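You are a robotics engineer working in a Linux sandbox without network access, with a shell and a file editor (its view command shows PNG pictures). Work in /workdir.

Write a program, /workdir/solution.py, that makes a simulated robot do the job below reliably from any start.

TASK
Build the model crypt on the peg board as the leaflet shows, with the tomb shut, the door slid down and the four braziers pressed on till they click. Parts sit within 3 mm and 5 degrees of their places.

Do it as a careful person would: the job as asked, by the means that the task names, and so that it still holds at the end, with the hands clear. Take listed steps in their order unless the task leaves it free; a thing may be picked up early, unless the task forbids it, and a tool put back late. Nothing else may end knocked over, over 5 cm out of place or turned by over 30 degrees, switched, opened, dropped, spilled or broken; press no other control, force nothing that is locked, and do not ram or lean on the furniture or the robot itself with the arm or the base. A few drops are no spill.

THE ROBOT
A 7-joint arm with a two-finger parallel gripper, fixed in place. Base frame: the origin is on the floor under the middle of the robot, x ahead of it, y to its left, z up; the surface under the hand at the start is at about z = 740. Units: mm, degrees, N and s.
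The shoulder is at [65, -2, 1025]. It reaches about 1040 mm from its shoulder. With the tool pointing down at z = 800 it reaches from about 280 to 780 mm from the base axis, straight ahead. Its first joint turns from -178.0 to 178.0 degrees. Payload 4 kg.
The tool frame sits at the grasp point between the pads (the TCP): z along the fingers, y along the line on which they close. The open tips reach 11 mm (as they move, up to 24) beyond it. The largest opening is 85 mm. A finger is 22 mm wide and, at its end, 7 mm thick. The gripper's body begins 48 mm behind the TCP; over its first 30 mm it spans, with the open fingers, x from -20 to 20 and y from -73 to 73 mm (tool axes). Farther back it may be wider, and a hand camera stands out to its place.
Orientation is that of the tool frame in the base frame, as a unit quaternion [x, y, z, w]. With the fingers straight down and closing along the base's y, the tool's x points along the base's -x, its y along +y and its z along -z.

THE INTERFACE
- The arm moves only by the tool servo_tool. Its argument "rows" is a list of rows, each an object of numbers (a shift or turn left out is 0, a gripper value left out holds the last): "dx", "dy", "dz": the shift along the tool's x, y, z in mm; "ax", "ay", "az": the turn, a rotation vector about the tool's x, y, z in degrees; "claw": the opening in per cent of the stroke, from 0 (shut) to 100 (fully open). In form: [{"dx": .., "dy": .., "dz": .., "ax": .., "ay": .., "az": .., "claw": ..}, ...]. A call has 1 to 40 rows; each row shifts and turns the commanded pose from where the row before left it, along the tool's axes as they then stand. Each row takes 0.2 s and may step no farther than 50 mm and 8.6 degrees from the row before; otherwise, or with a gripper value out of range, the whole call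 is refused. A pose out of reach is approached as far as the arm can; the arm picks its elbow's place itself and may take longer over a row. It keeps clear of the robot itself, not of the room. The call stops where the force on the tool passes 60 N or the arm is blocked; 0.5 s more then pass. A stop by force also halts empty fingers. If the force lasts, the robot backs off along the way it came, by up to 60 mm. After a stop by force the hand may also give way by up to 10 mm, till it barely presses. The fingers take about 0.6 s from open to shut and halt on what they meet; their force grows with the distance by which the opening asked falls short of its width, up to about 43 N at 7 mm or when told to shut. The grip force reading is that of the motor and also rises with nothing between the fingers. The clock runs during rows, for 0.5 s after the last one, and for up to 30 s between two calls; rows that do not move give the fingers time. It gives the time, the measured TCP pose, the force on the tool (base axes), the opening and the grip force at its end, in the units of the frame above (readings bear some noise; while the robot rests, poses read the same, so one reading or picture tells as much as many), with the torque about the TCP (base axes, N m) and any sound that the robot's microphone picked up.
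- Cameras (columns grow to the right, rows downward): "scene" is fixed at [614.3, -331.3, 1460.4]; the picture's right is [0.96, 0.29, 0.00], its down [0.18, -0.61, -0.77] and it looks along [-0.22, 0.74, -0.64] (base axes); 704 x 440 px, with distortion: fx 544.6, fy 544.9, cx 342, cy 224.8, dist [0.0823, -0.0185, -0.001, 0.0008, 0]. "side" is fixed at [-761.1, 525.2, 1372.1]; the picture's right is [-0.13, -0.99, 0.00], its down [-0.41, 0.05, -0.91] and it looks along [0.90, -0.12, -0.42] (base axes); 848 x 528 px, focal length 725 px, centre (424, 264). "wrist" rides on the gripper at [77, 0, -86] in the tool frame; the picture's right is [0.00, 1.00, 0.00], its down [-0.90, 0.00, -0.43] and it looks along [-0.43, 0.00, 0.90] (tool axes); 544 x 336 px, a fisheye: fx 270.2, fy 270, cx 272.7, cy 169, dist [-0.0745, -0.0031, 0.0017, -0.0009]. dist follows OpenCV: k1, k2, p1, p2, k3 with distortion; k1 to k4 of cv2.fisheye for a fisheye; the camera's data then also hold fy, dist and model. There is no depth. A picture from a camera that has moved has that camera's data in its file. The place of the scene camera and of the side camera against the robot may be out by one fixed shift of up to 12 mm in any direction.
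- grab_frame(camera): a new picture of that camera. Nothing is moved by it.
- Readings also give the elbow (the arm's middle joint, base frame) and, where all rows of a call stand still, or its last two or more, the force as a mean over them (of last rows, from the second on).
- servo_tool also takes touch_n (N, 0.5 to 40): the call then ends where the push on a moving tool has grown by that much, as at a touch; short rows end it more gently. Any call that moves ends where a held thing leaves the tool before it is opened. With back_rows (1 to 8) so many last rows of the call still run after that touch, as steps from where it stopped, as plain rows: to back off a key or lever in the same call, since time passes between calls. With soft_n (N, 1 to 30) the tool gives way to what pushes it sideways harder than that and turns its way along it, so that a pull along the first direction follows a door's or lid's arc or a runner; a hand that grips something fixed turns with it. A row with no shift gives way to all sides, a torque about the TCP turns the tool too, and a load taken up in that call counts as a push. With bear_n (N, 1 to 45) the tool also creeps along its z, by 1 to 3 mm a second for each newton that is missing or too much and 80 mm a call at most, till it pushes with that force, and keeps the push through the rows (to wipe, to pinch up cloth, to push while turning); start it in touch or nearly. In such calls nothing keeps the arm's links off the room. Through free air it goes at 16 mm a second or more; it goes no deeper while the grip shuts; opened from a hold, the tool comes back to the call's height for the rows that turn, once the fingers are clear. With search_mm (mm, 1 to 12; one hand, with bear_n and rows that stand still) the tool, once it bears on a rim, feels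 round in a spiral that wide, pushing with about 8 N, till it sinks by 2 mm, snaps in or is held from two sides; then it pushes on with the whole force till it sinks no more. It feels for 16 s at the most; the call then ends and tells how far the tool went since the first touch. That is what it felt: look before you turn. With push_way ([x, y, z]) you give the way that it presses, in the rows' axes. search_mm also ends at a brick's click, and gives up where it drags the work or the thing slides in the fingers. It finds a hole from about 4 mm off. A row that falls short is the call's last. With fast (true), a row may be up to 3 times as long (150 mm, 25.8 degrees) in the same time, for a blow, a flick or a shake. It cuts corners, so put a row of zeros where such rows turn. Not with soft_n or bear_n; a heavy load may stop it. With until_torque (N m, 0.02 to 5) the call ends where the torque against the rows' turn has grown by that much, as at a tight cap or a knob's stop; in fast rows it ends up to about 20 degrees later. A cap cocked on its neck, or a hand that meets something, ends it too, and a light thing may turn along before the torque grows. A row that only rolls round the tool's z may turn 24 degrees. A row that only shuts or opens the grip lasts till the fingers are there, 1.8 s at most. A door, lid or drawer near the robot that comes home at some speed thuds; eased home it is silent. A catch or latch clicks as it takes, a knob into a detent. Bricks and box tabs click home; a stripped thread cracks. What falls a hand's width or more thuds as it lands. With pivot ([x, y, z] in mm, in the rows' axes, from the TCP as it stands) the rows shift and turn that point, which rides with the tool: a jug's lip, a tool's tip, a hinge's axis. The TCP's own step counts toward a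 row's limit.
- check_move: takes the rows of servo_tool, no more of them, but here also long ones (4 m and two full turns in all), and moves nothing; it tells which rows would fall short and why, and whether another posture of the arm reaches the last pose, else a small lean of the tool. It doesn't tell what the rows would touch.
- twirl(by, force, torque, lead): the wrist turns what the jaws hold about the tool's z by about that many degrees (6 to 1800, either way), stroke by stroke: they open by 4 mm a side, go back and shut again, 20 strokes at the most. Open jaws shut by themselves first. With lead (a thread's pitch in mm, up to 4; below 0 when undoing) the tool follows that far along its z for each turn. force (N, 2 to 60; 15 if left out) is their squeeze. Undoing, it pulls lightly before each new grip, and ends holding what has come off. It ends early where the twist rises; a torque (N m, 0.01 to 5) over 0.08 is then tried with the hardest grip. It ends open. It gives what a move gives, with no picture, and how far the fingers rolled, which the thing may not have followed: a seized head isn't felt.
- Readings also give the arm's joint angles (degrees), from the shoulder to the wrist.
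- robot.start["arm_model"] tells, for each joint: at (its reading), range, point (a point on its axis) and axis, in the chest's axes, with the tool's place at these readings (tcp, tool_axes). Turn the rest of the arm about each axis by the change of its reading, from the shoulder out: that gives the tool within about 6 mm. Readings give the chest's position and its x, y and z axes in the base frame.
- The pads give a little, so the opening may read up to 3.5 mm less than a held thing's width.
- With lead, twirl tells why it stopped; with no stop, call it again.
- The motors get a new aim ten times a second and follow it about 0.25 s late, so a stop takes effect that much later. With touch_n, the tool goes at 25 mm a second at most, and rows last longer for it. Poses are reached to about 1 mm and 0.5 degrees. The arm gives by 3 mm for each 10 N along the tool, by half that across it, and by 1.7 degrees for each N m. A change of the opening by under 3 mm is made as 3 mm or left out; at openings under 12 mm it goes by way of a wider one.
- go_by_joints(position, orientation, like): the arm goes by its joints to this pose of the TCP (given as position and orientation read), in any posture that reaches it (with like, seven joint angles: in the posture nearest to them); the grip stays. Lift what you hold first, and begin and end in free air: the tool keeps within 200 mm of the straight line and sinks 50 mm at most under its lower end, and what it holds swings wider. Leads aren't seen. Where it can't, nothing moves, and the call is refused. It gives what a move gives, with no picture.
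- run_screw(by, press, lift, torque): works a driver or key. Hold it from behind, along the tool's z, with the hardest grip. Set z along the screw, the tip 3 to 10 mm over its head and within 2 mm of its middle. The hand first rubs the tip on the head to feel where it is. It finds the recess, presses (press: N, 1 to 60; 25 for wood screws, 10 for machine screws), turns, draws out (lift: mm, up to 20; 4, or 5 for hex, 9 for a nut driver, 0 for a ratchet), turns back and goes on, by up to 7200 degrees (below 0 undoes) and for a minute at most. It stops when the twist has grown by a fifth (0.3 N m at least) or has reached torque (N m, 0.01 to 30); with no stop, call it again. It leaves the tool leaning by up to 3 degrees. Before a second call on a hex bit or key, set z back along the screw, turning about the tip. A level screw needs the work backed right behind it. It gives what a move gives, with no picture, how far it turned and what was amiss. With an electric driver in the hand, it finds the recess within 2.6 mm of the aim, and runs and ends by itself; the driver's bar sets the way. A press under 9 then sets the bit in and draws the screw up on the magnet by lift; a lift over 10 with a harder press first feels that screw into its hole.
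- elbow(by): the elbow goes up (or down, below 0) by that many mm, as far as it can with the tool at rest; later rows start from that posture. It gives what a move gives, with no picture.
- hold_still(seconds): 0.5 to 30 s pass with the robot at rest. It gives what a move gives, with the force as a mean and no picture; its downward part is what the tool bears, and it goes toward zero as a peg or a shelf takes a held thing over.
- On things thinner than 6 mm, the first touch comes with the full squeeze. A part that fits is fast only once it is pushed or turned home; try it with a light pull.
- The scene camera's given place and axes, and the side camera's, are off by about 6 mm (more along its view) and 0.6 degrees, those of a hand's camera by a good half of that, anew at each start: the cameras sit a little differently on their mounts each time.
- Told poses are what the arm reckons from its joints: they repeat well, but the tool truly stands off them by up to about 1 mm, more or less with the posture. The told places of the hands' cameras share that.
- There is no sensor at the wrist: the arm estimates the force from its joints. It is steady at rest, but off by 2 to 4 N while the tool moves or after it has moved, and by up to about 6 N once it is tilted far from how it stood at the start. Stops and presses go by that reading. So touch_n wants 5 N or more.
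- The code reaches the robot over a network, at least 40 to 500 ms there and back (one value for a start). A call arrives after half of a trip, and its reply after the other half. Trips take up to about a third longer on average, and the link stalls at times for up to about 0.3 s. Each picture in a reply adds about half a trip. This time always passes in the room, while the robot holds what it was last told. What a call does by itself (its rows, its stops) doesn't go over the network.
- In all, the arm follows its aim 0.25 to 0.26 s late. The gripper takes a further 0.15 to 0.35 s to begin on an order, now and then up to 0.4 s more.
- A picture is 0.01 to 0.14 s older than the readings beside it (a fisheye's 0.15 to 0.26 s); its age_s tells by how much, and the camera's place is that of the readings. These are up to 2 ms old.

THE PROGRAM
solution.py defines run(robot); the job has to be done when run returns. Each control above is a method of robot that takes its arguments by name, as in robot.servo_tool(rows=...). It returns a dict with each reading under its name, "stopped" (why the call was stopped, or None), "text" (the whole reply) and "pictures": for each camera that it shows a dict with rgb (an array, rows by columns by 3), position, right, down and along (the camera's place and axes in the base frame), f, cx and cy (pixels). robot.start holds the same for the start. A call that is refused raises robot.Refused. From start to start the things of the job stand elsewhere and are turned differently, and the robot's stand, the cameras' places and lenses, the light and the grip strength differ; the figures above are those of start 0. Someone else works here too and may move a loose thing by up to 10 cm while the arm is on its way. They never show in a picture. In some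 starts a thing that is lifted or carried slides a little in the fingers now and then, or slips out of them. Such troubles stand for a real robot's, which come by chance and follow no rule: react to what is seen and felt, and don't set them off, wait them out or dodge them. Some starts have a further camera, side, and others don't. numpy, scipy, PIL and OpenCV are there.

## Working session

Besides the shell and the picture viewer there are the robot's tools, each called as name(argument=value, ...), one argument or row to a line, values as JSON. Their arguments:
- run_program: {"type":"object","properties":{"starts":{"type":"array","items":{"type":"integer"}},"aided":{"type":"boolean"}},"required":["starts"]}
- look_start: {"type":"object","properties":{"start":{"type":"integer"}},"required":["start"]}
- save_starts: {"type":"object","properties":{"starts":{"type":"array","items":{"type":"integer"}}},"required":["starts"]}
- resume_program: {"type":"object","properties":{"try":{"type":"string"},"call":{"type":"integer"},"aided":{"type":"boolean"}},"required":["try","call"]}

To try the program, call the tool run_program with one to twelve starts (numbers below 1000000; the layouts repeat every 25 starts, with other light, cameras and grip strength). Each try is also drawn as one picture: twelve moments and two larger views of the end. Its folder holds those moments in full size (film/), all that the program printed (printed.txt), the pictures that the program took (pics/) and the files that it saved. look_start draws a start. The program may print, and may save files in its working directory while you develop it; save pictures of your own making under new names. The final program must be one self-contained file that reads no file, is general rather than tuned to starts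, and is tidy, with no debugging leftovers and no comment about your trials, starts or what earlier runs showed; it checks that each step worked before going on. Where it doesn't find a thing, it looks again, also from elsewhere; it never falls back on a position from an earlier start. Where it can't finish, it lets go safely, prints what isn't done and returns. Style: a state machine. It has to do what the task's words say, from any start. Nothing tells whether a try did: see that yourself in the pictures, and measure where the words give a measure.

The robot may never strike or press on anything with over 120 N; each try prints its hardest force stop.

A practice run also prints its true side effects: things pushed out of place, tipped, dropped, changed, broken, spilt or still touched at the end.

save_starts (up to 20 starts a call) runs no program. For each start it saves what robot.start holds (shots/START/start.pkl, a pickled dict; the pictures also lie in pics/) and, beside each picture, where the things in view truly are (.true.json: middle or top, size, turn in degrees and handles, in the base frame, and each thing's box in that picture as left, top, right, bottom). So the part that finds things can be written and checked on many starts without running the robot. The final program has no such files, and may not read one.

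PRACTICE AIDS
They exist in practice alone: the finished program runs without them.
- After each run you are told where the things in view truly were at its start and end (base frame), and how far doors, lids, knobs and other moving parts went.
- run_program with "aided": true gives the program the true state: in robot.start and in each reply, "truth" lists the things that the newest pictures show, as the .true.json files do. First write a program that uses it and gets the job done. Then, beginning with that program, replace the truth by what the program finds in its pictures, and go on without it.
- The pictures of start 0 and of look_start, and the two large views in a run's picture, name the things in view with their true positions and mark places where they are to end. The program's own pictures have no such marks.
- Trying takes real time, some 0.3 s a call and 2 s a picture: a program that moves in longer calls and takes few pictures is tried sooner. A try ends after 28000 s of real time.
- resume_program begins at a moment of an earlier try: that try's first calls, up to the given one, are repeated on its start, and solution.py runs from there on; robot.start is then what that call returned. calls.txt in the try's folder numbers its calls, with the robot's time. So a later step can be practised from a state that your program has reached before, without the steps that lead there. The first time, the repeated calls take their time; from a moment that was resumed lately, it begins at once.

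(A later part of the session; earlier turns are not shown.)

View /workdir/v/a.png

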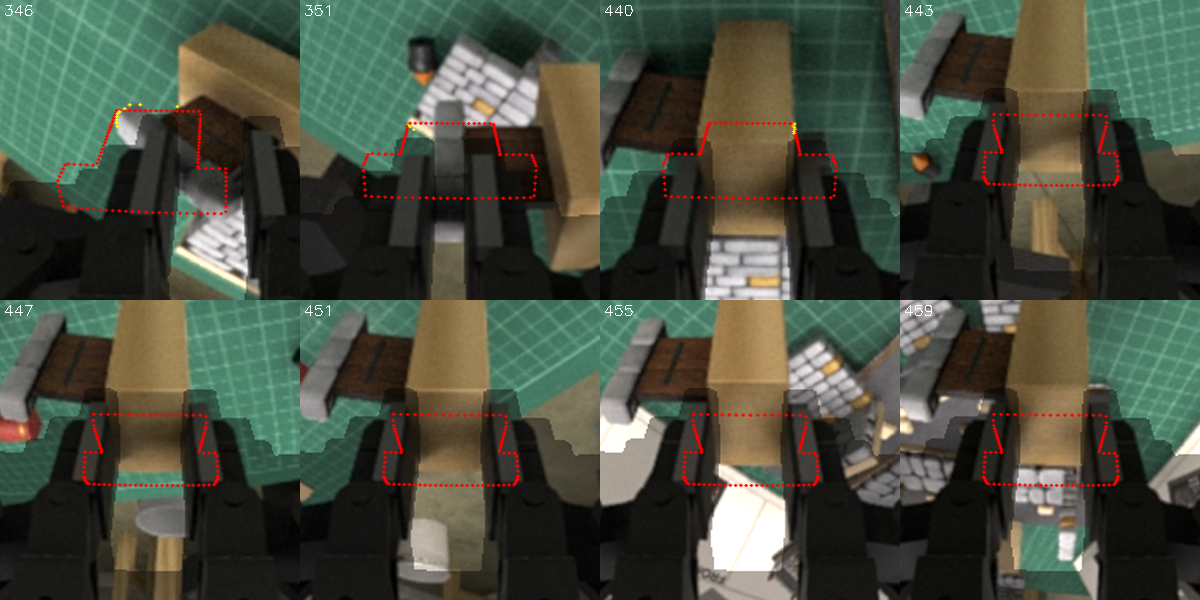

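```bash
cd /workdir; cat src/47_stray.py; sed -n '/    def unmoved/,/    def beyond/p' src/40_survey.py | head -40; sed -n '/^class Part/,/^FALLEN/p' src/10_models.py; sed -n '/^38 /,/^83 /p' runs/032_start121/log.txt | grep -v "approach ->\|grip -> CARRY\|carry -> " | cut -c1-130
```

```text
# ---------------------------------------------------------------- finding a part that fell on other things

LEAST_QUALITY = {'tomb': 0.7, 'lid': 0.7, 'brazier': 0.9}    # small parts fit more easily where there is none


def climb(merit, frame, strides, rounds, random):
    """Improves a pose by random steps; returns its merit and the pose."""
    best = merit(frame)
    for _ in range(rounds):
        step = to_pose(random.normal(0, strides * random.uniform(0.2, 1)) * (random.random(6) < 0.6))
        trial = pose(*frame[:3, 3]) @ step @ pose(*-frame[:3, 3]) @ frame
        value = merit(trial)
        if value > best:
            best, frame = value, trial
    return best, frame


class Relief:
    """The heights that a ring of close views tells, against those that the known things would have.

    All is laid out as the first view sees it, on a grid of rays through the table 1 mm apart.
    """
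    LEVELS = np.arange(0, 132, 2.0)

    def __init__(self, views, world, spot):
        self.table, self.origin = world.table, views[0].origin
        axis = np.arange(-170, 170, 1.0)
        x, y = np.meshgrid(spot[0] + axis, spot[1] + axis)
        self.ground = np.stack([x, y, np.full_like(x, self.table)], -1)
        self.rays = unit(self.ground - self.origin)
        pixels = views[0].project_grid(self.ground)
        colour, usable = View.sample(views[0].colour, pixels), View.sample(views[0].open, pixels) > 0.99
        usable &= View.sample(np.float32(world.top), to_cells(self.ground)) > 0.5
        self.likeness = {material: likeness(colour, material) for material in MATERIALS}

        self.known, explained = np.zeros(x.shape), np.float64(View.sample(views[0].into_mat, pixels) > -1)
        for thing in world.crypt() + world.loose + world.fixtures:
            height, number = self.heights(thing.solids, thing.pose, self.rays)
            for k, solid in enumerate(thing.solids):
                shown = (number == k) & (height > self.known)
                self.known[shown], explained[shown] = height[shown], self.likeness[solid.material][shown]
        for thing in world.leaflets:
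            usable &= ~grown(self.heights(thing.solids, thing.pose, self.rays)[0] > 0, 16)
        self.likeness = {material: (like - explained) * usable for material, like in self.likeness.items()}

        costs = np.array([self.mismatch(views, level) for level in self.LEVELS])
        nearby = [self.known, cv2.dilate(self.known, np.ones((7, 7))), cv2.erode(self.known, np.ones((7, 7)))]
        known_cost = np.take_along_axis(costs, self.level(np.array(nearby)), 0).min(0)
        self.gains = np.clip((known_cost - costs) / (0.02 + 0.5 * costs.min(0)), -1, 1) * usable
        beneath = Boxes(pose(z=self.table - 100), (2000, 2000, 100))
        self.hard = Boxes.join([beneath] + [thing.boxes(0) for thing in world.crypt()])
        self.supports = Boxes.join([self.hard] + [thing.boxes(0) for thing in world.loose + world.fixtures])

    def level(self, heights):
        return np.clip(np.round(heights / 2), 0, len(self.LEVELS) - 1).astype(int)

    def points(self, height):
        return self.ground + (self.origin - self.ground) * (height / (self.origin[2] - self.table))

    def heights(self, solids, frame, rays):
        """How high above the table each ray meets a posed thing (below zero for a miss), and on which solid."""
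        depth, number = (c.reshape(rays.shape[:-1]) for c in cast(solids, frame, self.origin, rays.reshape(-1, 3)))
        return np.maximum(self.origin[2] + depth * rays[..., 2] - self.table, -1), number

    def mismatch(self, views, height):
        """How much the better half of the other views would differ from the first, if all lay at that height."""
        points, details = self.points(height), []
        for view in views:
            pixels = view.project_grid(points)
            colour = view.sample(view.colour, pixels)
            details.append((colour - 0.8 * cv2.blur(colour, (15, 15)), view.sample(view.open, pixels) > 0.99))
        costs = [cv2.GaussianBlur(np.where(shown, np.minimum(np.abs(detail - details[0][0]).sum(-1), 0.4), 0.3),
                                  (0, 0), 2) for detail, shown in details[1:]]
        return np.sort(costs, 0)[:len(costs) // 2].mean(0)

    def merit(self, kind, centre, step):
        """A function that tells how much better the views are explained with a part at some pose near a ray."""
        solids, corners, reach, area = SOLIDS[kind], corners_of(kind), int(size_of(kind)), area_of(kind)
        rows, columns = (index[max(centre[0] - reach, 0):centre[0] + reach:step,
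                               max(centre[1] - reach, 0):centre[1] + reach:step].ravel()
                         for index in np.indices(self.known.shape))
        rays, known, gains = self.rays[rows, columns], self.known[rows, columns], self.gains[:, rows, columns]
        colours = np.array([self.likeness[solid.material][rows, columns] for solid in solids])
        frames, halves = inverse(self.hard.frames), self.hard.halves

        def merit(frame):
            height, number = self.heights(solids, frame, rays)
            shown = np.flatnonzero(height > known)
            gain = gains[self.level(height[shown]), shown] + colours[number[shown], shown]
            points = apply(frame, corners) @ frames[:, :3, :3].transpose(0, 2, 1) + frames[:, None, :3, 3]
            sunk = (halves[:, None] - np.abs(points)).min(2).max()
            return gain.sum() * step ** 2 / area - 0.05 * max(sunk - 1.5, 0)
        return merit

    def confirms(self, kind, frame, random):
        """Whether a part at that pose explains the views, and about as well as at any pose near it."""
        middle, size = pose(*middle_of(kind)), size_of(kind)
        nearness = self.rays @ unit((frame @ middle)[:3, 3] - self.origin)
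        merit = self.merit(kind, np.unravel_index(nearness.argmax(), nearness.shape), round(size / 50))
        strides = 0.05 * np.repeat([size, 150], 3)
        best = max(climb(lambda f: merit(f @ inverse(middle)), frame @ middle, strides, 250, random)[0]
                   for _ in range(4))
        return merit(frame) > max(0.2, 0.68 * best)

    def fit(self, kind, centre, place, random):
        """The part that fits best about a place, from random turns by ever finer steps, and laid on what bears it."""
        size, back = size_of(kind), pose(*-np.mean([solid.centre for solid in SOLIDS[kind]], 0))
        found = [(0, to_pose(np.r_[place, turn])) for turn in Rotation.random(240, random).as_rotvec(degrees=True)]
        for keep, rounds, stride, fineness in ((240, 25, 0.1, 14), (60, 60, 0.07, 20), (15, 120, 0.04, 30),
                                               (4, 200, 0.02, 50)):
            merit, strides = self.merit(kind, centre, round(size / fineness)), stride * np.repeat([size, 150], 3)
            found = [climb(lambda f: merit(f @ back), frame, strides, rounds, random) for _, frame in found[:keep]]
            found.sort(key=lambda pair: -pair[0])
        quality, frame = found[0][0], found[0][1] @ back
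        if kind == 'brazier':
            x, y, z = frame[:3, 2]
            frame = pose(*frame[:3, 3], yaw=np.degrees(np.arctan2(y, x)), pitch=np.degrees(np.arccos(z)))
        floating = max(Boxes.around(SOLIDS[kind]).at(frame).gap(self.supports), 0)
        return Part(kind, pose(*floating * self.rays[centre]) @ frame, quality - 0.05 * floating, stray=True)

    def find(self, kind, random):
        """The part of that kind that best explains what the known things don't; its quality tells how well."""
        gains, size = np.where(self.LEVELS[:, None, None] > self.known + 2, self.gains, 0), size_of(kind)
        colour = np.max([self.likeness[solid.material] for solid in SOLIDS[kind]], 0)
        promise, points = np.maximum(gains.max(0) + colour, 0.01) ** 2, self.points(self.LEVELS[gains.argmax(0), None])
        peaks, parts = cv2.GaussianBlur(promise, (0, 0), size / 5), []
        for _ in range(3):
            centre = np.unravel_index(peaks.argmax(), peaks.shape)
            away = np.hypot(*(index - at for index, at in zip(np.indices(peaks.shape), centre))) / size
            place = np.average(points[away < 0.3], 0, promise[away < 0.3]) + size / 10 * self.rays[centre]
            parts.append(self.fit(kind, centre, place, random))
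            peaks[away < 0.6] = 0
        return max(parts, key=lambda part: part.quality)


    def unmoved(self, parts):
        """Those parts of an earlier survey that show as well as before at their places."""
        pairs = [(best_part(best_views(self.views, old.place, 6), [old]), old) for old in parts if old.views]
        return [new for new, old in pairs
                if new and new.quality > 0.8 * old.quality and distance(new.pose, old.pose)[0] < 3]

    def beyond(self, area, things):
class Part(Thing):
    """A loose part of the kit, with the views that it was found in.

    An upright door comes with its stand, unless it is in its slot. A stray has fallen on or against other things.
    """

    def __init__(self, kind, frame, quality=0.0, views=(), stray=False, in_slot=False):
        self.kind, self.quality, self.views, self.stray = kind, quality, list(views), stray
        self.fallen = kind != 'brazier' and frame[2, 2] < 0.99
        self.in_stand = kind == 'door' and not (self.fallen or stray or in_slot)
        super().__init__(SOLIDS[kind] + (STAND if self.in_stand else []), frame, 2.5)


USUAL_RESTS = [(kind, IN_STAND if kind == 'door' else resting_poses(kind)[0]) for kind in SOLIDS]
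FALLEN_RESTS = [(kind, rest) for kind in SOLIDS for rest in resting_poses(kind)[1:]]
38 t64 find_board -> CHOOSE (27.4s) j3 19 board [551.84 458.21 753.98] 40.84 loose 16 missing {}
38 t64 choose -> APPROACH (0.2s) j3 19 0 floor direct cost 5.5 w 50.8 tilt 8 at [719. 306. 748.]
      48 {'touch_n'} [-0.4  0.6  2.9  0.3  0.1  0.1] F [1. 1. 1.] w 50.7 r 8: touch 
      50 {'search_mm', 'bear_n'} [-3.5 -0.8 -0.  -0.3  1.   0.3] F [ 1. -1.  8.] w 50.7  
50 t134 insert -> PRESS (0.1s) j3 -0 
50 t134 press -> RELEASE (0.0s) j3 -0 
54 t139 release -> CHOOSE (0.1s) j3 -1 
54 t139 choose -> APPROACH (0.2s) j3 -1 1 tomb direct cost 2.6 w 42 tilt 7 at [349. 671. 749.]
      67 {'touch_n'} [ 0.3  0.3  2.8  0.1  0.2 -0.1] F [-0.  0.  1.] w 42.1 r 8: touch 
      69 {'search_mm', 'bear_n'} [ 4.9 -0.7  2.4  2.   0.1 -0.5] F [-1. -2.  8.] w 42.1  
70 t191 insert -> CARRY (0.1s) j3 -0 
76 insert RAISED Blocked ['insert:1970', 'settle:1625'] 
77 t205 recover -> PUT_ASIDE (0.0s) j3 -2 
77 t205 put_aside -> CARRY (0.2s) j3 -2 
      ~ follow 0.38 -> 0.80 [ 0.5  0.3  2.2  0.  -1.8  0. ]
      81 {'touch_n'}  F [-0.  0.  2.] w 42.1 r 8: touch 
83 t222 set_down -> SURVEY (0.0s) j3 24 
```

```bash
cd /workdir; ls; wc -l src/*.py; cat src/70_job.py
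```

```text
ana.py
brief.py
build.py
cal.pkl
cal0.npy
cal0.py
crop.py
dev.py
drops.pkl
exp
exp_cap.py
exp_drop.py
exp_fall.py
exp_slip.py
final_v6.py
flow.sh
geo.py
mkdata.py
mkdrops.py
mkresume.py
ortho.py
pics
prog.py
runs
shots
solution.py
spies.py
src
src_v1
src_v2
src_v3
src_v4
src_v5
src_v6
src_v7
start0
surveys.pkl
sv
tail.py
truth.py
v
worlds.pkl
worlds25.pkl
   167 src/00_head.py
   139 src/10_models.py
   112 src/15_hand.py
   181 src/20_view.py
    51 src/30_board.py
    56 src/35_track.py
   278 src/40_survey.py
   120 src/45_world.py
   135 src/47_stray.py
   298 src/50_plan.py
   123 src/60_arm.py
   432 src/70_job.py
  2092 total
# ---------------------------------------------------------------- the job

TABLE = 740.0
# The camera's stations for a survey: its distance from the shoulder, its outward lean, and its bearings.
SURVEY_RINGS = ((320, 0, (82, 56, 30, 4)), (490, 0, (8, 30, 52, 74)), (665, 8, (82, 61, 40, 19, -2)))
SURVEY_HEIGHT = 415.0
ROUND_THE_BOARD = ((0, 30), (70, 10), (120, 0), (0, 0), (-70, 10), (-120, 0))    # the hand's roll and lean
RING_HEIGHT, RING_RADIUS = 280.0, 70.0    # of the camera's stations for a close search
MOST_TRIES = 24      # for one slot; a survey that yields no move counts as several
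MOST_MISHAPS = 40
UNREADABLE = (ArithmeticError, LookupError, ValueError, cv2.error)    # raised by pictures that show too little
BRAZIER_RIDE = 1.3    # how much higher than its model a lying brazier comes to sit in the fingers

# How a part goes in: the height from which it must go straight down, how far it keeps from its
# neighbours above that, the height below which it is in, and the push that takes it there.
Fitting = namedtuple('Fitting', 'entry aside home force')
FITTINGS = {'floor': Fitting(9, 0, 2.5, 12), 'wall': Fitting(9, 3, 2.5, 12), 'corner': Fitting(9, 3.5, 2.5, 12),
            'doorway': Fitting(11.4, 2.5, 1.5, 15), 'tomb': Fitting(8, 0, 2.2, 10), 'lid': Fitting(7, 0, 1.8, 10),
            'door': Fitting(48, 0, 9, 12), 'brazier': Fitting(11, 0, 4, 12)}

State = enum.Enum('State', 'FIND_BOARD SURVEY SEARCH CHOOSE APPROACH GRIP CARRY INSERT PRESS RELEASE RETAKE '
                           'PUT_ASIDE SET_DOWN RECOVER INSPECT FINISH DONE')


def looking(eye, lean):
    """The tool pose that puts the camera at eye, looking down and outward."""
    return pose(*eye, yaw=bearing(eye), pitch=-lean) @ pose(roll=180) @ inverse(CAMERA)


class Builder:
    """The state machine. Each state is a method that does one step and returns the next state."""

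    def __init__(self, robot):
        self.arm, self.world = Arm(robot), World(TABLE)
        self.planner = Planner(self.world)
        self.random = np.random.default_rng(0)
        self.surveys, self.mishaps, self.tries = 0, 0, Counter()
        self.in_doubt = False                       # whether a mishap may have changed things since the last look
        self.slot = self.move = self.seat = None    # the slot in work, the move for it, its pose on the board
        self.hold = self.appearance = None          # the tool in the frame of the held part, and that part's looks
        self.misses = 0                             # how often the held part has missed its place
        self.trouble_spots = []                     # where the hand was at the latest mishaps

    def run(self):
        state = State.FIND_BOARD
        while state is not State.DONE and self.mishaps < MOST_MISHAPS + 3:
            try:
                state = getattr(self, state.name.lower())()
            except (Blocked, Dropped, self.arm.robot.Refused, *UNREADABLE) as mishap:
                print(f'Recovering from a mishap: {type(mishap).__name__} in {state.name}.')
                self.mishaps += 1
                state = State.RECOVER if self.mishaps < MOST_MISHAPS else State.FINISH
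        left = self.world.needed()
        print('Not in place: ' + ', '.join(f'{count} x {kind}' for kind, count in left.items()) if left
              else 'The crypt is built.')

    # ------------------------------------------------------------ helpers

    def held_pose(self):
        return self.arm.tool @ inverse(self.hold)

    def target(self):
        return self.move.target if self.seat is None else self.world.board @ self.seat

    def is_in(self):
        """Whether the held part is down in its slot."""
        x, y, z = self.held_pose()[:3, 3] - self.target()[:3, 3]
        return z < FITTINGS[self.slot.kind].home and np.hypot(x, y) < 7

    def is_the_part(self, width):
        """Whether a thing of that width in the fingers can be the part. Any hold on a stray will do."""
        part, grasp = self.move.part, self.move.grasp
        if not part.stray or width < 3 or width > grasp.opening - 2:
            return abs(width - grasp.width) < 3
        crypt = Boxes.join([thing.boxes() for thing in self.world.crypt()])
        return width > grasp.width - 3 or hand_boxes(round(width)).at(self.arm.tool).gap(crypt) > 1

    def overhead(self):
        """A pose high above the near side of the table."""
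        return looking(around_shoulder(450, bearing(self.arm.tool[:3, 3]), self.world.table + SURVEY_HEIGHT), 0)

    def go_to(self, goal):
        """Takes the hand, and what it holds, to a pose above the things on the table."""
        if self.arm.load:
            load = Boxes.around(SOLIDS[self.move.part.kind]).at(inverse(self.hold))
            boxes, opening = Boxes.join([hand_boxes(self.move.grasp.width), load]), None
        else:
            boxes, opening = hand_boxes(FULLY_OPEN), FULLY_OPEN
        if self.arm.elbow_swing > (80 if self.arm.load else 50):
            overhead = self.overhead()
            self.arm.travel(self.planner.route(self.arm.tool, overhead, boxes), opening=opening)
            self.arm.take_posture(overhead)
        self.arm.travel(self.planner.route(self.arm.tool, goal, boxes), opening=opening)
        if max(distance(self.arm.tool, goal)) > 15:
            raise Blocked()

    def rise(self):
        self.arm.travel([raised(self.arm.aim, height) for height in (4, 12, 25, 45, 70, RISE)])

    def come_down(self, tool, height, opening=None):
        """Lowers the hand with care to some height above a tool pose; tells whether the way was free."""
        stations = [raised(tool, over) for over in (70, 45, 25) if over > height] + [raised(tool, height)]
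        return self.arm.follow(stations, step=5, opening=opening, touch_n=GUARD)

    def let_go(self):
        self.arm.set_fingers(self.arm.opening + 2 * PLAY)

    def take_hold_again(self):
        """Shuts the fingers on the part that they have just let go of."""
        if not self.arm.grip(self.is_the_part):
            self.arm.set_fingers(self.move.grasp.opening)
            raise Dropped()

    def look_at_load(self):
        """Takes a picture, and notes from it whether the part has slid in the fingers."""
        view, kind = self.arm.look(), self.move.part.kind
        if kind != 'brazier':
            hold, match = self.appearance.follow(view, self.hold, self.move.grasp.width, 15 if kind in TILES else 3)
            if match > max(0.55, self.appearance.match(view, view.tool @ inverse(self.hold)) + 0.2):
                self.hold = hold
        return view

    def probe_grooves(self):
        """Tries a door that is held aslant at one place after another round its grooves, till it goes in."""
        places = sorted(itertools.product((0, 1.5, -1.5), (0, 1.4, -1.4, 2.8, -2.8)), key=np.linalg.norm)
        height = self.held_pose()[2, 3] - self.target()[2, 3] + 7
        for along, across in places[1:]:
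            if not self.is_in():
                above = pose(z=height) @ self.target() @ pose(along, across) @ self.hold
                self.arm.travel([pose(z=4) @ self.arm.aim, above], step=5)
                self.arm.settle(above)
                self.arm.feel_down(height + 8, 7)

    def tour(self):
        """Pictures of the whole table, each time from somewhat other places."""
        views = []
        for radius, lean, bearings in SURVEY_RINGS:
            outward, sideways = self.random.uniform(-1, 1, 2) * (25, 8) * bool(self.surveys)
            for direction in bearings:
                eye = around_shoulder(radius + outward, direction + sideways, self.world.table + SURVEY_HEIGHT)
                goal = leaned(looking(eye, lean))
                if self.surveys or views:
                    self.go_to(goal)
                if not views:
                    self.arm.take_posture(goal)
                views.append(self.arm.look())
        self.surveys += 1
        return views

    def circle(self, board):
        """Close pictures of the board from all sides."""
        views, obstacles = [], self.world.obstacles()
        for roll, lean in ROUND_THE_BOARD:
            for back in range(0, 200, 15):
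                goal = leaned(pose(*board[:3, 3], yaw=bearing(board[:3, 3]), pitch=-lean)
                              @ pose(-back / 2, yaw=roll, roll=180) @ pose(35, 0, -145 - back))
                if strain(goal) < BENT_BACK and hand_boxes(FULLY_OPEN).at(goal).gap(obstacles, 20) > 15:
                    self.go_to(goal)
                    views.append(self.arm.look())
                    break
        return views

    def ring(self, spot):
        """Close pictures from straight over a spot and from round about there."""
        views, obstacles, first = [], self.world.obstacles(), self.random.uniform(0, 45)
        for radius, direction in [(0, 0)] + [(RING_RADIUS, first + 45 * k) for k in range(8)]:
            eye = apply(pose(*spot, self.world.table + RING_HEIGHT, direction), [radius, 0, 0])
            goal = min((leaned(looking(eye, lean)) for lean in (0, -10, -20)), key=lambda tool: max(strain(tool), 1))
            if strain(goal) < BENT_BACK and hand_boxes(FULLY_OPEN).at(goal).gap(obstacles, 20) > 15:
                self.go_to(goal)
                views.append(self.arm.look())
        return views

    def reinstate(self, views):
        """Counts struck-off parts as built again where close views show them in their slots after all."""
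        world = self.world
        world.follow_board(views)
        for slot, seat in world.placed.items():
            if slot not in world.built and slot.kind in world.missing():
                if Relief(views, world, world.board[:2, 3]).confirms(slot.kind, world.board @ seat, self.random):
                    world.built[slot] = seat

    # ------------------------------------------------------------ states

    def find_board(self):
        """Finds the peg board, calibrates the camera on its pegs, and makes a first survey."""
        if self.surveys > 4:
            return State.FINISH
        views = self.tour()
        survey = Survey(views, self.world.table)
        rough = survey.board()
        if rough is None:
            return State.FIND_BOARD
        self.world.leaflets = survey.leaflets(bearing(rough[:3, 3]))
        views += self.circle(rough)
        found = calibrate(views, rough)
        if found is None:
            return State.FIND_BOARD
        self.arm.correction, self.world.board = found
        self.world.table = self.world.board[2, 3] - BOARD_HEIGHT
        self.world.take_in(Survey(views, self.world.table))
        return State.CHOOSE

    def survey(self):
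        """Looks at the whole table anew."""
        survey = Survey(self.tour(), self.world.table)
        if self.in_doubt:
            self.world.find_moved_board(survey)
        self.world.take_in(survey)
        return State.SEARCH if self.world.missing() else State.CHOOSE

    def search(self):
        """Looks closely for a missing part: on the board, where things went wrong, and where something new lies."""
        world, spots, strays = self.world, [], []
        for spot in [world.board[:2, 3]] + self.trouble_spots + world.novelties()[:2]:
            if world.missing() and all(np.linalg.norm(spot - other) > 90 for other in spots):
                spots.append(spot)
                views = self.ring(spot)
                if len(views) > 4 and len(spots) == 1:
                    self.reinstate(views)
                if len(views) > 4:
                    relief = Relief(views, world, spot)
                    strays += [relief.find(kind, self.random) for kind in world.missing()]
        strays = [stray for stray in strays if stray.quality > LEAST_QUALITY.get(stray.kind, 0.25)]
        if strays:
            world.take_in_stray(max(strays, key=lambda stray: stray.quality * area_of(stray.kind)))
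        return State.CHOOSE

    def choose(self):
        """Plans the next move for the first slot that is still empty."""
        self.slot = next((slot for slot in SLOTS if slot not in self.world.built), None)
        self.tries[self.slot] += 1
        if self.tries[self.slot] > MOST_TRIES:
            return State.FINISH
        if self.slot is None:
            return State.INSPECT if self.in_doubt else State.FINISH
        self.move, direct = self.planner.next_move(self.slot)
        if self.in_doubt and not (self.move and self.move.part.stray):
            return State.INSPECT
        if self.move is None:
            self.tries[self.slot] += MOST_TRIES // 4
            return State.SURVEY
        self.seat = inverse(self.world.board) @ self.move.target if direct else None
        return State.APPROACH

    def approach(self):
        """Goes over the part and makes sure of what it is and of where it lies now."""
        part, loose = self.move.part, self.world.loose
        self.go_to(raised(part.pose @ self.move.grasp.entry, RISE))
        if part.stray:
            return State.GRIP
        view = self.arm.look()
        seen = seen_closely(view, part, self.world.needed())
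        if seen is None:
            return State.SURVEY
        loose[loose.index(part)] = seen
        if self.world.disturbed(view, seen.place):
            return State.SURVEY
        self.move = self.move._replace(part=seen)
        shift, turn = distance(part.pose, seen.pose)
        return State.GRIP if seen.kind == part.kind and shift < 5 and turn < 10 else State.CHOOSE

    def grip(self):
        """Pinches the part, notes how it sits in the fingers, and lifts it."""
        part, grasp = self.move.part, self.move.grasp
        tool = part.pose @ grasp.entry
        self.in_doubt |= part.stray
        self.planner.failures.append(tool)
        if self.come_down(tool, 0, grasp.opening):
            self.arm.settle(tool)
        elif not part.stray or distance(self.arm.tool, tool)[0] > 5:
            raise Blocked()
        for _ in range(3):
            if self.arm.grip(self.is_the_part):
                break
            self.arm.set_fingers(grasp.opening)
        else:
            self.rise()
            return State.SURVEY
        self.planner.failures.pop()
        self.world.loose.remove(part)
        if part.in_stand:
            for things in (self.world.clutter, self.world.fixtures):
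                things.append(Thing(STAND, part.pose, part.margin))
        view = self.arm.look()
        off = to_vector(inverse(tool) @ view.tool)
        ride = BRAZIER_RIDE * np.hypot(*part.pose[2, :2]) if part.kind == 'brazier' else 0
        self.hold = pose(*-ride * part.pose[2, :3]) @ grasp.pose @ pose(off[0], 0, off[2], pitch=off[4])
        self.appearance = Appearance(view, SOLIDS[part.kind], view.tool @ inverse(self.hold), self.world.loose)
        self.misses = 0
        self.rise()
        return State.CARRY

    def carry(self):
        """Takes the part over its place, and checks there both the part and the place."""
        self.go_to(raised(self.target() @ self.hold, RISE))
        view = self.look_at_load()
        if self.seat is None:
            return State.SET_DOWN
        view.hide(SOLIDS[self.slot.kind], self.held_pose())
        sees_board = view.tool[2, 2] < -0.94 and self.tries[self.slot] < 5
        return State.PUT_ASIDE if sees_board and not self.world.follow_board([view]) else State.INSERT

    def insert(self):
        """Lowers the part into its slot by feel."""
        arm, slot, fitting = self.arm, self.slot, FITTINGS[self.slot.kind]
        aside = self.world.board @ pose(*np.sign([slot.x, slot.y]) * fitting.aside) @ self.seat
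        arm.clicked = False
        if self.come_down(aside @ self.hold, fitting.entry):
            arm.settle(pose(z=fitting.entry) @ self.target() @ self.hold)
            arm.feel_down(fitting.entry + 8, 7)
        if self.held_pose()[2, 3] < self.target()[2, 3] + fitting.entry + 6:
            if not self.is_in() and slot.kind != 'door':
                self.look_at_load()
            if self.move.part.fallen:
                self.probe_grooves()
            elif not self.is_in():
                arm.feel_round(4 + 2 * self.misses, fitting.force)
            if self.is_in() or arm.clicked and slot.kind == 'brazier':
                return State.PRESS
        self.misses += 1
        self.rise()
        return State.CARRY if self.misses < 2 and not self.move.part.fallen else State.PUT_ASIDE

    def press(self):
        """Pushes the door right down and a brazier on till it clicks, with a fresh, square grip if need be."""
        arm, grasp = self.arm, self.move.grasp
        if self.slot.kind == 'door':
            arm.feel_down(25, FITTINGS['door'].force)
        if self.slot.kind != 'brazier':
            return State.RELEASE
        for fresh_grip, force in ((False, 20), (True, 22), (True, 30)):
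            if fresh_grip and not arm.clicked:
                self.let_go()
                arm.settle(pose(z=2) @ self.target() @ grasp.pose)
                self.take_hold_again()
                self.hold = grasp.pose
            if not arm.clicked:
                arm.feel_down(1.2 * force, force)
        if arm.clicked:
            return State.RELEASE
        self.rise()
        return State.PUT_ASIDE

    def release(self):
        """Lets go of the part in its slot, and takes it out again if it doesn't stay put."""
        arm, held = self.arm, self.held_pose()
        if self.move.part.fallen:
            self.let_go()
            self.rise()
            return State.RETAKE
        before = Appearance(arm.look(), SOLIDS[self.slot.kind], held)
        self.let_go()
        view = arm.look()
        if self.slot.kind != 'brazier' and max(before.match(view, held), before.match(view, self.target())) < 0.35:
            self.take_hold_again()
            self.rise()
            return State.PUT_ASIDE
        self.world.built[self.slot] = self.world.placed[self.slot] = self.seat
        self.in_doubt |= not self.world.needed()
        self.rise()
        return State.CHOOSE

    def retake(self):
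        """Takes a door that went in by an awkward hold squarely by its lintel, so as to push it right down."""
        door = Part('door', seats(self.slot, self.world.board)[0], in_slot=True)
        self.seat, self.in_doubt = inverse(self.world.board) @ door.pose, True
        self.move = self.planner.direct(door, [door.pose], self.world.obstacles())
        if self.move is None:
            raise Blocked()
        self.hold = self.move.grasp.pose
        self.go_to(raised(door.pose @ self.hold, RISE))
        if not self.come_down(door.pose @ self.hold, 0, self.move.grasp.opening):
            raise Blocked()
        self.take_hold_again()
        return State.PRESS

    def put_aside(self):
        """Heads for the mat with a part that wouldn't go in, so as to take it afresh."""
        self.move = self.move._replace(target=self.planner.parking(self.move.part, self.move.grasp))
        self.seat, self.in_doubt = None, True
        return State.CARRY

    def set_down(self):
        """Puts the part down on the mat."""
        if self.come_down(self.move.target @ self.hold, 8):
            self.arm.feel_down(20, 6)
        elif self.held_pose()[2, 3] > self.move.target[2, 3] + 14 and self.misses < 4:
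            self.misses += 1
            self.world.clutter.append(Thing(SOLIDS[self.move.part.kind], self.move.target, 10))
            raise Blocked()
        self.let_go()
        part = Part(self.move.part.kind, self.move.target)
        self.world.loose.append(part)
        self.rise()
        topples = part.fallen and all(rest[2, :3] @ part.pose[2, :3] < 0.98 for rest in resting_poses(part.kind))
        return State.SURVEY if self.in_doubt or topples else State.CHOOSE

    def recover(self):
        """Backs away upward after a move that went wrong."""
        self.in_doubt, self.trouble_spots = True, [self.arm.tool[:2, 3]] + self.trouble_spots[:1]
        if not self.arm.load and self.move and self.arm.pinches_something():
            self.arm.load = self.arm.opening
        self.arm.follow([raised(self.arm.tool, 60)], step=10)
        if self.arm.load:
            return State.PUT_ASIDE
        return State.FIND_BOARD if self.world.board is None else State.SURVEY

    def inspect(self):
        """Looks the crypt over, and strikes off the parts that are no longer in their slots."""
        views = self.circle(self.world.board)
        if not self.world.follow_board(views):
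            self.in_doubt = True
            return State.SURVEY
        self.in_doubt, self.world.built = False, dict(self.world.placed)
        for slot, presence in self.world.presence(views).items():
            if presence < (0.5 if slot.kind in TILES else 0.15):
                del self.world.built[slot]
        return State.SURVEY if self.world.missing() else State.CHOOSE

    def finish(self):
        """Leaves the hand empty and clear of the table."""
        if self.arm.load:
            self.arm.feel_down(400, 6, step=5)
            self.let_go()
            self.rise()
        self.go_to(self.overhead())
        return State.DONE


def run(robot):
    Builder(robot).run()
```

```bash
cd /workdir; cat src/45_world.py src/47_stray.py
```

```text
class World:
    """All that is known of the table: the crypt so far, the loose parts, and whatever is in the way."""

    def __init__(self, table):
        self.table, self.board = table, None
        self.placed, self.built = {}, {}    # the poses of all parts that were built in, and of those still there
        self.loose, self.leaflets, self.clutter, self.walls = [], [], [], []
        self.fixtures = []    # the clutter that is known not to be a part of the kit
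        self.top = self.bare = np.zeros((MAP_SIZE, MAP_SIZE), bool)

    def crypt(self):
        if self.board is None:
            return []
        return [Thing(BOARD, self.board, 0)] + [Thing(SOLIDS[slot.kind], self.board @ frame, 0)
                                                for slot, frame in self.built.items()]

    def crypt_solids(self):
        """The solids of the board and of all that is built on it, in the board's frame."""
        return BOARD + [Solid(apply(frame, solid.corners), solid.material)
                        for slot, frame in self.built.items() for solid in SOLIDS[slot.kind]]

    def things(self, but=()):
        return [t for t in self.crypt() + self.loose + self.leaflets + self.clutter if t not in but]

    def obstacles(self, but=(), floor=-20.0, caution=1.0):
        """Boxes round all things but some, round the table up to some height above it, and behind the table."""
        table = Boxes(pose(z=self.table + floor - 100), (2000, 2000, 100))
        return Boxes.join([table] + self.walls + [thing.boxes(caution) for thing in self.things(but)])

    def needed(self):
        """How many parts of each kind are still to be built in."""
        return Counter(slot.kind for slot in SLOTS if slot not in self.built)

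    def missing(self):
        """How many of those haven't been found."""
        return self.needed() - Counter(part.kind for part in self.loose)

    def follow_board(self, views):
        """Follows the small shifts of the board; tells whether the views show it about where it was."""
        fit = fit_outline(views, self.crypt_solids(), self.board, (3, 3, 2, 0, 0, 1), (7, 4, 2, 1.2), spacing=4)
        if fit.share > 0.8:
            self.board = pose(z=self.board[2, 3] - fit.pose[2, 3]) @ fit.pose
        return fit.share > 0.55

    def find_moved_board(self, survey):
        """Looks for the board anew after it has been pushed away."""
        rough = survey.board()
        if rough is not None:
            rough = min((rough @ pose(yaw=yaw) for yaw in QUARTERS), key=lambda frame: distance(frame, self.board)[1])
            fit = fit_outline(best_views(survey.views, rough[:3, 3], 4), self.crypt_solids(), rough, 2 * FLAT,
                              (14, 8, 4, 2, 1.2), spacing=4)
            if fit.share > 0.55:
                self.board = fit.pose

    def presence(self, views):
        """For each filled slot, from 0 to 1 how plainly the views show its part. The lid vouches for the tomb."""
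        solids = self.crypt_solids()
        owners = [None] * len(BOARD) + [TOMB if solid.material == 'cream' else slot
                                        for slot in self.built for solid in SOLIDS[slot.kind]]
        shown = [(view, *view.faces(solids, self.board, 12000)[::2]) for view in views]
        colours = np.concatenate([view.colour[pixels[:, 1], pixels[:, 0]] for view, pixels, _ in shown])
        mat = np.concatenate([view.into_mat[pixels[:, 1], pixels[:, 0]] > 1 for view, pixels, _ in shown])
        numbers = np.concatenate([number for _, _, number in shown])
        presence = {}
        for slot in self.built:
            material = TELLING_MATERIALS.get(slot.kind, 'stone')
            own = np.isin(numbers, [k for k, solid in enumerate(solids)
                                    if owners[k] == slot and solid.material == material])
            presence[slot] = np.mean(likeness(colours[own], material) - 4 * mat[own]) if own.sum() > 20 else 1.0
        return presence

    def take_in(self, survey):
        """Replaces what was known of the loose things by what a survey shows."""
        self.leaflets = survey.leaflets(bearing(self.board[:3, 3])) or self.leaflets
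        card = survey.card()
        area = survey.taken & ~card
        for thing in self.leaflets + self.crypt()[:1]:
            area &= ~survey.cover(thing)
        self.loose, self.clutter = survey.unmoved(self.loose if self.fixtures else []), []
        for part in self.loose:
            area &= ~survey.cover(part)
        for rests, least_quality in ((USUAL_RESTS, 0.5), (USUAL_RESTS + FALLEN_RESTS, 0.24)):
            area = survey.beyond(area, self.things())
            for part in survey.parts(area, [(kind, rest) for kind, rest in rests if kind in self.missing()]):
                others = self.crypt() + self.loose + (self.fixtures if part.quality < 0.45 else [])
                others = Boxes.join([thing.boxes(0) for thing in others])
                sure = part.quality > least_quality and not (part.in_stand and part.quality < EMPTY_STAND_QUALITY)
                if sure and part.kind in self.missing() and part.boxes(0).gap(others) > -2.5:
                    self.loose.append(part)
                    area &= ~survey.cover(part)
        area = grown(grown(survey.beyond(area, self.things()), -2), 2)
        self.clutter = survey.columns(area) + survey.columns(card, 'wood', 6)
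        if not self.fixtures and not self.missing():
            self.fixtures = list(self.clutter)
        self.walls = survey.walls(bearing(self.board[:3, 3]))
        self.top = grown(survey.top, -6)
        self.bare = survey.mat & self.top
        for part in self.loose:
            self.bare |= survey.cover(part)

    def novelties(self):
        """The places of the clutter that stands apart from all fixtures, the bulkiest first."""
        new = [thing for thing in self.clutter if all(thing.boxes().gap(old.boxes()) > 0 for old in self.fixtures)]
        return [thing.place[:2] for thing in sorted(new, key=lambda thing: -thing.solids[0].radius)]

    def take_in_stray(self, stray):
        """Adds a stray to the loose parts, in place of the clutter that it was taken for."""
        self.clutter = self.fixtures + [thing for thing in self.clutter if thing.boxes().gap(stray.boxes()) > 0]
        self.loose.append(stray)

    def disturbed(self, view, place):
        """Whether the view shows something new on the mat near a place."""
        axis = np.arange(-131, 132, CELL)
        x, y = np.meshgrid(place[0] + axis, place[1] + axis)
        points = np.stack([x, y, np.full_like(x, self.table)], -1)
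        bare = View.sample(np.float32(grown(self.bare, -4)), to_cells(points)) > 0.99
        bare &= unit(view.origin - points)[..., 2] > 0.55
        return bool(blobs(grown(bare & unexplained(view, self.things(), points), -2), 100))


# ---------------------------------------------------------------- finding a part that fell on other things

LEAST_QUALITY = {'tomb': 0.7, 'lid': 0.7, 'brazier': 0.9}    # small parts fit more easily where there is none


def climb(merit, frame, strides, rounds, random):
    """Improves a pose by random steps; returns its merit and the pose."""
    best = merit(frame)
    for _ in range(rounds):
        step = to_pose(random.normal(0, strides * random.uniform(0.2, 1)) * (random.random(6) < 0.6))
        trial = pose(*frame[:3, 3]) @ step @ pose(*-frame[:3, 3]) @ frame
        value = merit(trial)
        if value > best:
            best, frame = value, trial
    return best, frame


class Relief:
    """The heights that a ring of close views tells, against those that the known things would have.

    All is laid out as the first view sees it, on a grid of rays through the table 1 mm apart.
    """
    LEVELS = np.arange(0, 132, 2.0)

    def __init__(self, views, world, spot):
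        self.table, self.origin = world.table, views[0].origin
        axis = np.arange(-170, 170, 1.0)
        x, y = np.meshgrid(spot[0] + axis, spot[1] + axis)
        self.ground = np.stack([x, y, np.full_like(x, self.table)], -1)
        self.rays = unit(self.ground - self.origin)
        pixels = views[0].project_grid(self.ground)
        colour, usable = View.sample(views[0].colour, pixels), View.sample(views[0].open, pixels) > 0.99
        usable &= View.sample(np.float32(world.top), to_cells(self.ground)) > 0.5
        self.likeness = {material: likeness(colour, material) for material in MATERIALS}

        self.known, explained = np.zeros(x.shape), np.float64(View.sample(views[0].into_mat, pixels) > -1)
        for thing in world.crypt() + world.loose + world.fixtures:
            height, number = self.heights(thing.solids, thing.pose, self.rays)
            for k, solid in enumerate(thing.solids):
                shown = (number == k) & (height > self.known)
                self.known[shown], explained[shown] = height[shown], self.likeness[solid.material][shown]
        for thing in world.leaflets:
            usable &= ~grown(self.heights(thing.solids, thing.pose, self.rays)[0] > 0, 16)
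        self.likeness = {material: (like - explained) * usable for material, like in self.likeness.items()}

        costs = np.array([self.mismatch(views, level) for level in self.LEVELS])
        nearby = [self.known, cv2.dilate(self.known, np.ones((7, 7))), cv2.erode(self.known, np.ones((7, 7)))]
        known_cost = np.take_along_axis(costs, self.level(np.array(nearby)), 0).min(0)
        self.gains = np.clip((known_cost - costs) / (0.02 + 0.5 * costs.min(0)), -1, 1) * usable
        beneath = Boxes(pose(z=self.table - 100), (2000, 2000, 100))
        self.hard = Boxes.join([beneath] + [thing.boxes(0) for thing in world.crypt()])
        self.supports = Boxes.join([self.hard] + [thing.boxes(0) for thing in world.loose + world.fixtures])

    def level(self, heights):
        return np.clip(np.round(heights / 2), 0, len(self.LEVELS) - 1).astype(int)

    def points(self, height):
        return self.ground + (self.origin - self.ground) * (height / (self.origin[2] - self.table))

    def heights(self, solids, frame, rays):
        """How high above the table each ray meets a posed thing (below zero for a miss), and on which solid."""
        depth, number = (c.reshape(rays.shape[:-1]) for c in cast(solids, frame, self.origin, rays.reshape(-1, 3)))
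        return np.maximum(self.origin[2] + depth * rays[..., 2] - self.table, -1), number

    def mismatch(self, views, height):
        """How much the better half of the other views would differ from the first, if all lay at that height."""
        points, details = self.points(height), []
        for view in views:
            pixels = view.project_grid(points)
            colour = view.sample(view.colour, pixels)
            details.append((colour - 0.8 * cv2.blur(colour, (15, 15)), view.sample(view.open, pixels) > 0.99))
        costs = [cv2.GaussianBlur(np.where(shown, np.minimum(np.abs(detail - details[0][0]).sum(-1), 0.4), 0.3),
                                  (0, 0), 2) for detail, shown in details[1:]]
        return np.sort(costs, 0)[:len(costs) // 2].mean(0)

    def merit(self, kind, centre, step):
        """A function that tells how much better the views are explained with a part at some pose near a ray."""
        solids, corners, reach, area = SOLIDS[kind], corners_of(kind), int(size_of(kind)), area_of(kind)
        rows, columns = (index[max(centre[0] - reach, 0):centre[0] + reach:step,
                               max(centre[1] - reach, 0):centre[1] + reach:step].ravel()
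                         for index in np.indices(self.known.shape))
        rays, known, gains = self.rays[rows, columns], self.known[rows, columns], self.gains[:, rows, columns]
        colours = np.array([self.likeness[solid.material][rows, columns] for solid in solids])
        frames, halves = inverse(self.hard.frames), self.hard.halves

        def merit(frame):
            height, number = self.heights(solids, frame, rays)
            shown = np.flatnonzero(height > known)
            gain = gains[self.level(height[shown]), shown] + colours[number[shown], shown]
            points = apply(frame, corners) @ frames[:, :3, :3].transpose(0, 2, 1) + frames[:, None, :3, 3]
            sunk = (halves[:, None] - np.abs(points)).min(2).max()
            return gain.sum() * step ** 2 / area - 0.05 * max(sunk - 1.5, 0)
        return merit

    def confirms(self, kind, frame, random):
        """Whether a part at that pose explains the views, and about as well as at any pose near it."""
        middle, size = pose(*middle_of(kind)), size_of(kind)
        nearness = self.rays @ unit((frame @ middle)[:3, 3] - self.origin)
        merit = self.merit(kind, np.unravel_index(nearness.argmax(), nearness.shape), round(size / 50))
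        strides = 0.05 * np.repeat([size, 150], 3)
        best = max(climb(lambda f: merit(f @ inverse(middle)), frame @ middle, strides, 250, random)[0]
                   for _ in range(4))
        return merit(frame) > max(0.2, 0.68 * best)

    def fit(self, kind, centre, place, random):
        """The part that fits best about a place, from random turns by ever finer steps, and laid on what bears it."""
        size, back = size_of(kind), pose(*-np.mean([solid.centre for solid in SOLIDS[kind]], 0))
        found = [(0, to_pose(np.r_[place, turn])) for turn in Rotation.random(240, random).as_rotvec(degrees=True)]
        for keep, rounds, stride, fineness in ((240, 25, 0.1, 14), (60, 60, 0.07, 20), (15, 120, 0.04, 30),
                                               (4, 200, 0.02, 50)):
            merit, strides = self.merit(kind, centre, round(size / fineness)), stride * np.repeat([size, 150], 3)
            found = [climb(lambda f: merit(f @ back), frame, strides, rounds, random) for _, frame in found[:keep]]
            found.sort(key=lambda pair: -pair[0])
        quality, frame = found[0][0], found[0][1] @ back
        if kind == 'brazier':
            x, y, z = frame[:3, 2]
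            frame = pose(*frame[:3, 3], yaw=np.degrees(np.arctan2(y, x)), pitch=np.degrees(np.arccos(z)))
        floating = max(Boxes.around(SOLIDS[kind]).at(frame).gap(self.supports), 0)
        return Part(kind, pose(*floating * self.rays[centre]) @ frame, quality - 0.05 * floating, stray=True)

    def find(self, kind, random):
        """The part of that kind that best explains what the known things don't; its quality tells how well."""
        gains, size = np.where(self.LEVELS[:, None, None] > self.known + 2, self.gains, 0), size_of(kind)
        colour = np.max([self.likeness[solid.material] for solid in SOLIDS[kind]], 0)
        promise, points = np.maximum(gains.max(0) + colour, 0.01) ** 2, self.points(self.LEVELS[gains.argmax(0), None])
        peaks, parts = cv2.GaussianBlur(promise, (0, 0), size / 5), []
        for _ in range(3):
            centre = np.unravel_index(peaks.argmax(), peaks.shape)
            away = np.hypot(*(index - at for index, at in zip(np.indices(peaks.shape), centre))) / size
            place = np.average(points[away < 0.3], 0, promise[away < 0.3]) + size / 10 * self.rays[centre]
            parts.append(self.fit(kind, centre, place, random))
            peaks[away < 0.6] = 0
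        return max(parts, key=lambda part: part.quality)
```

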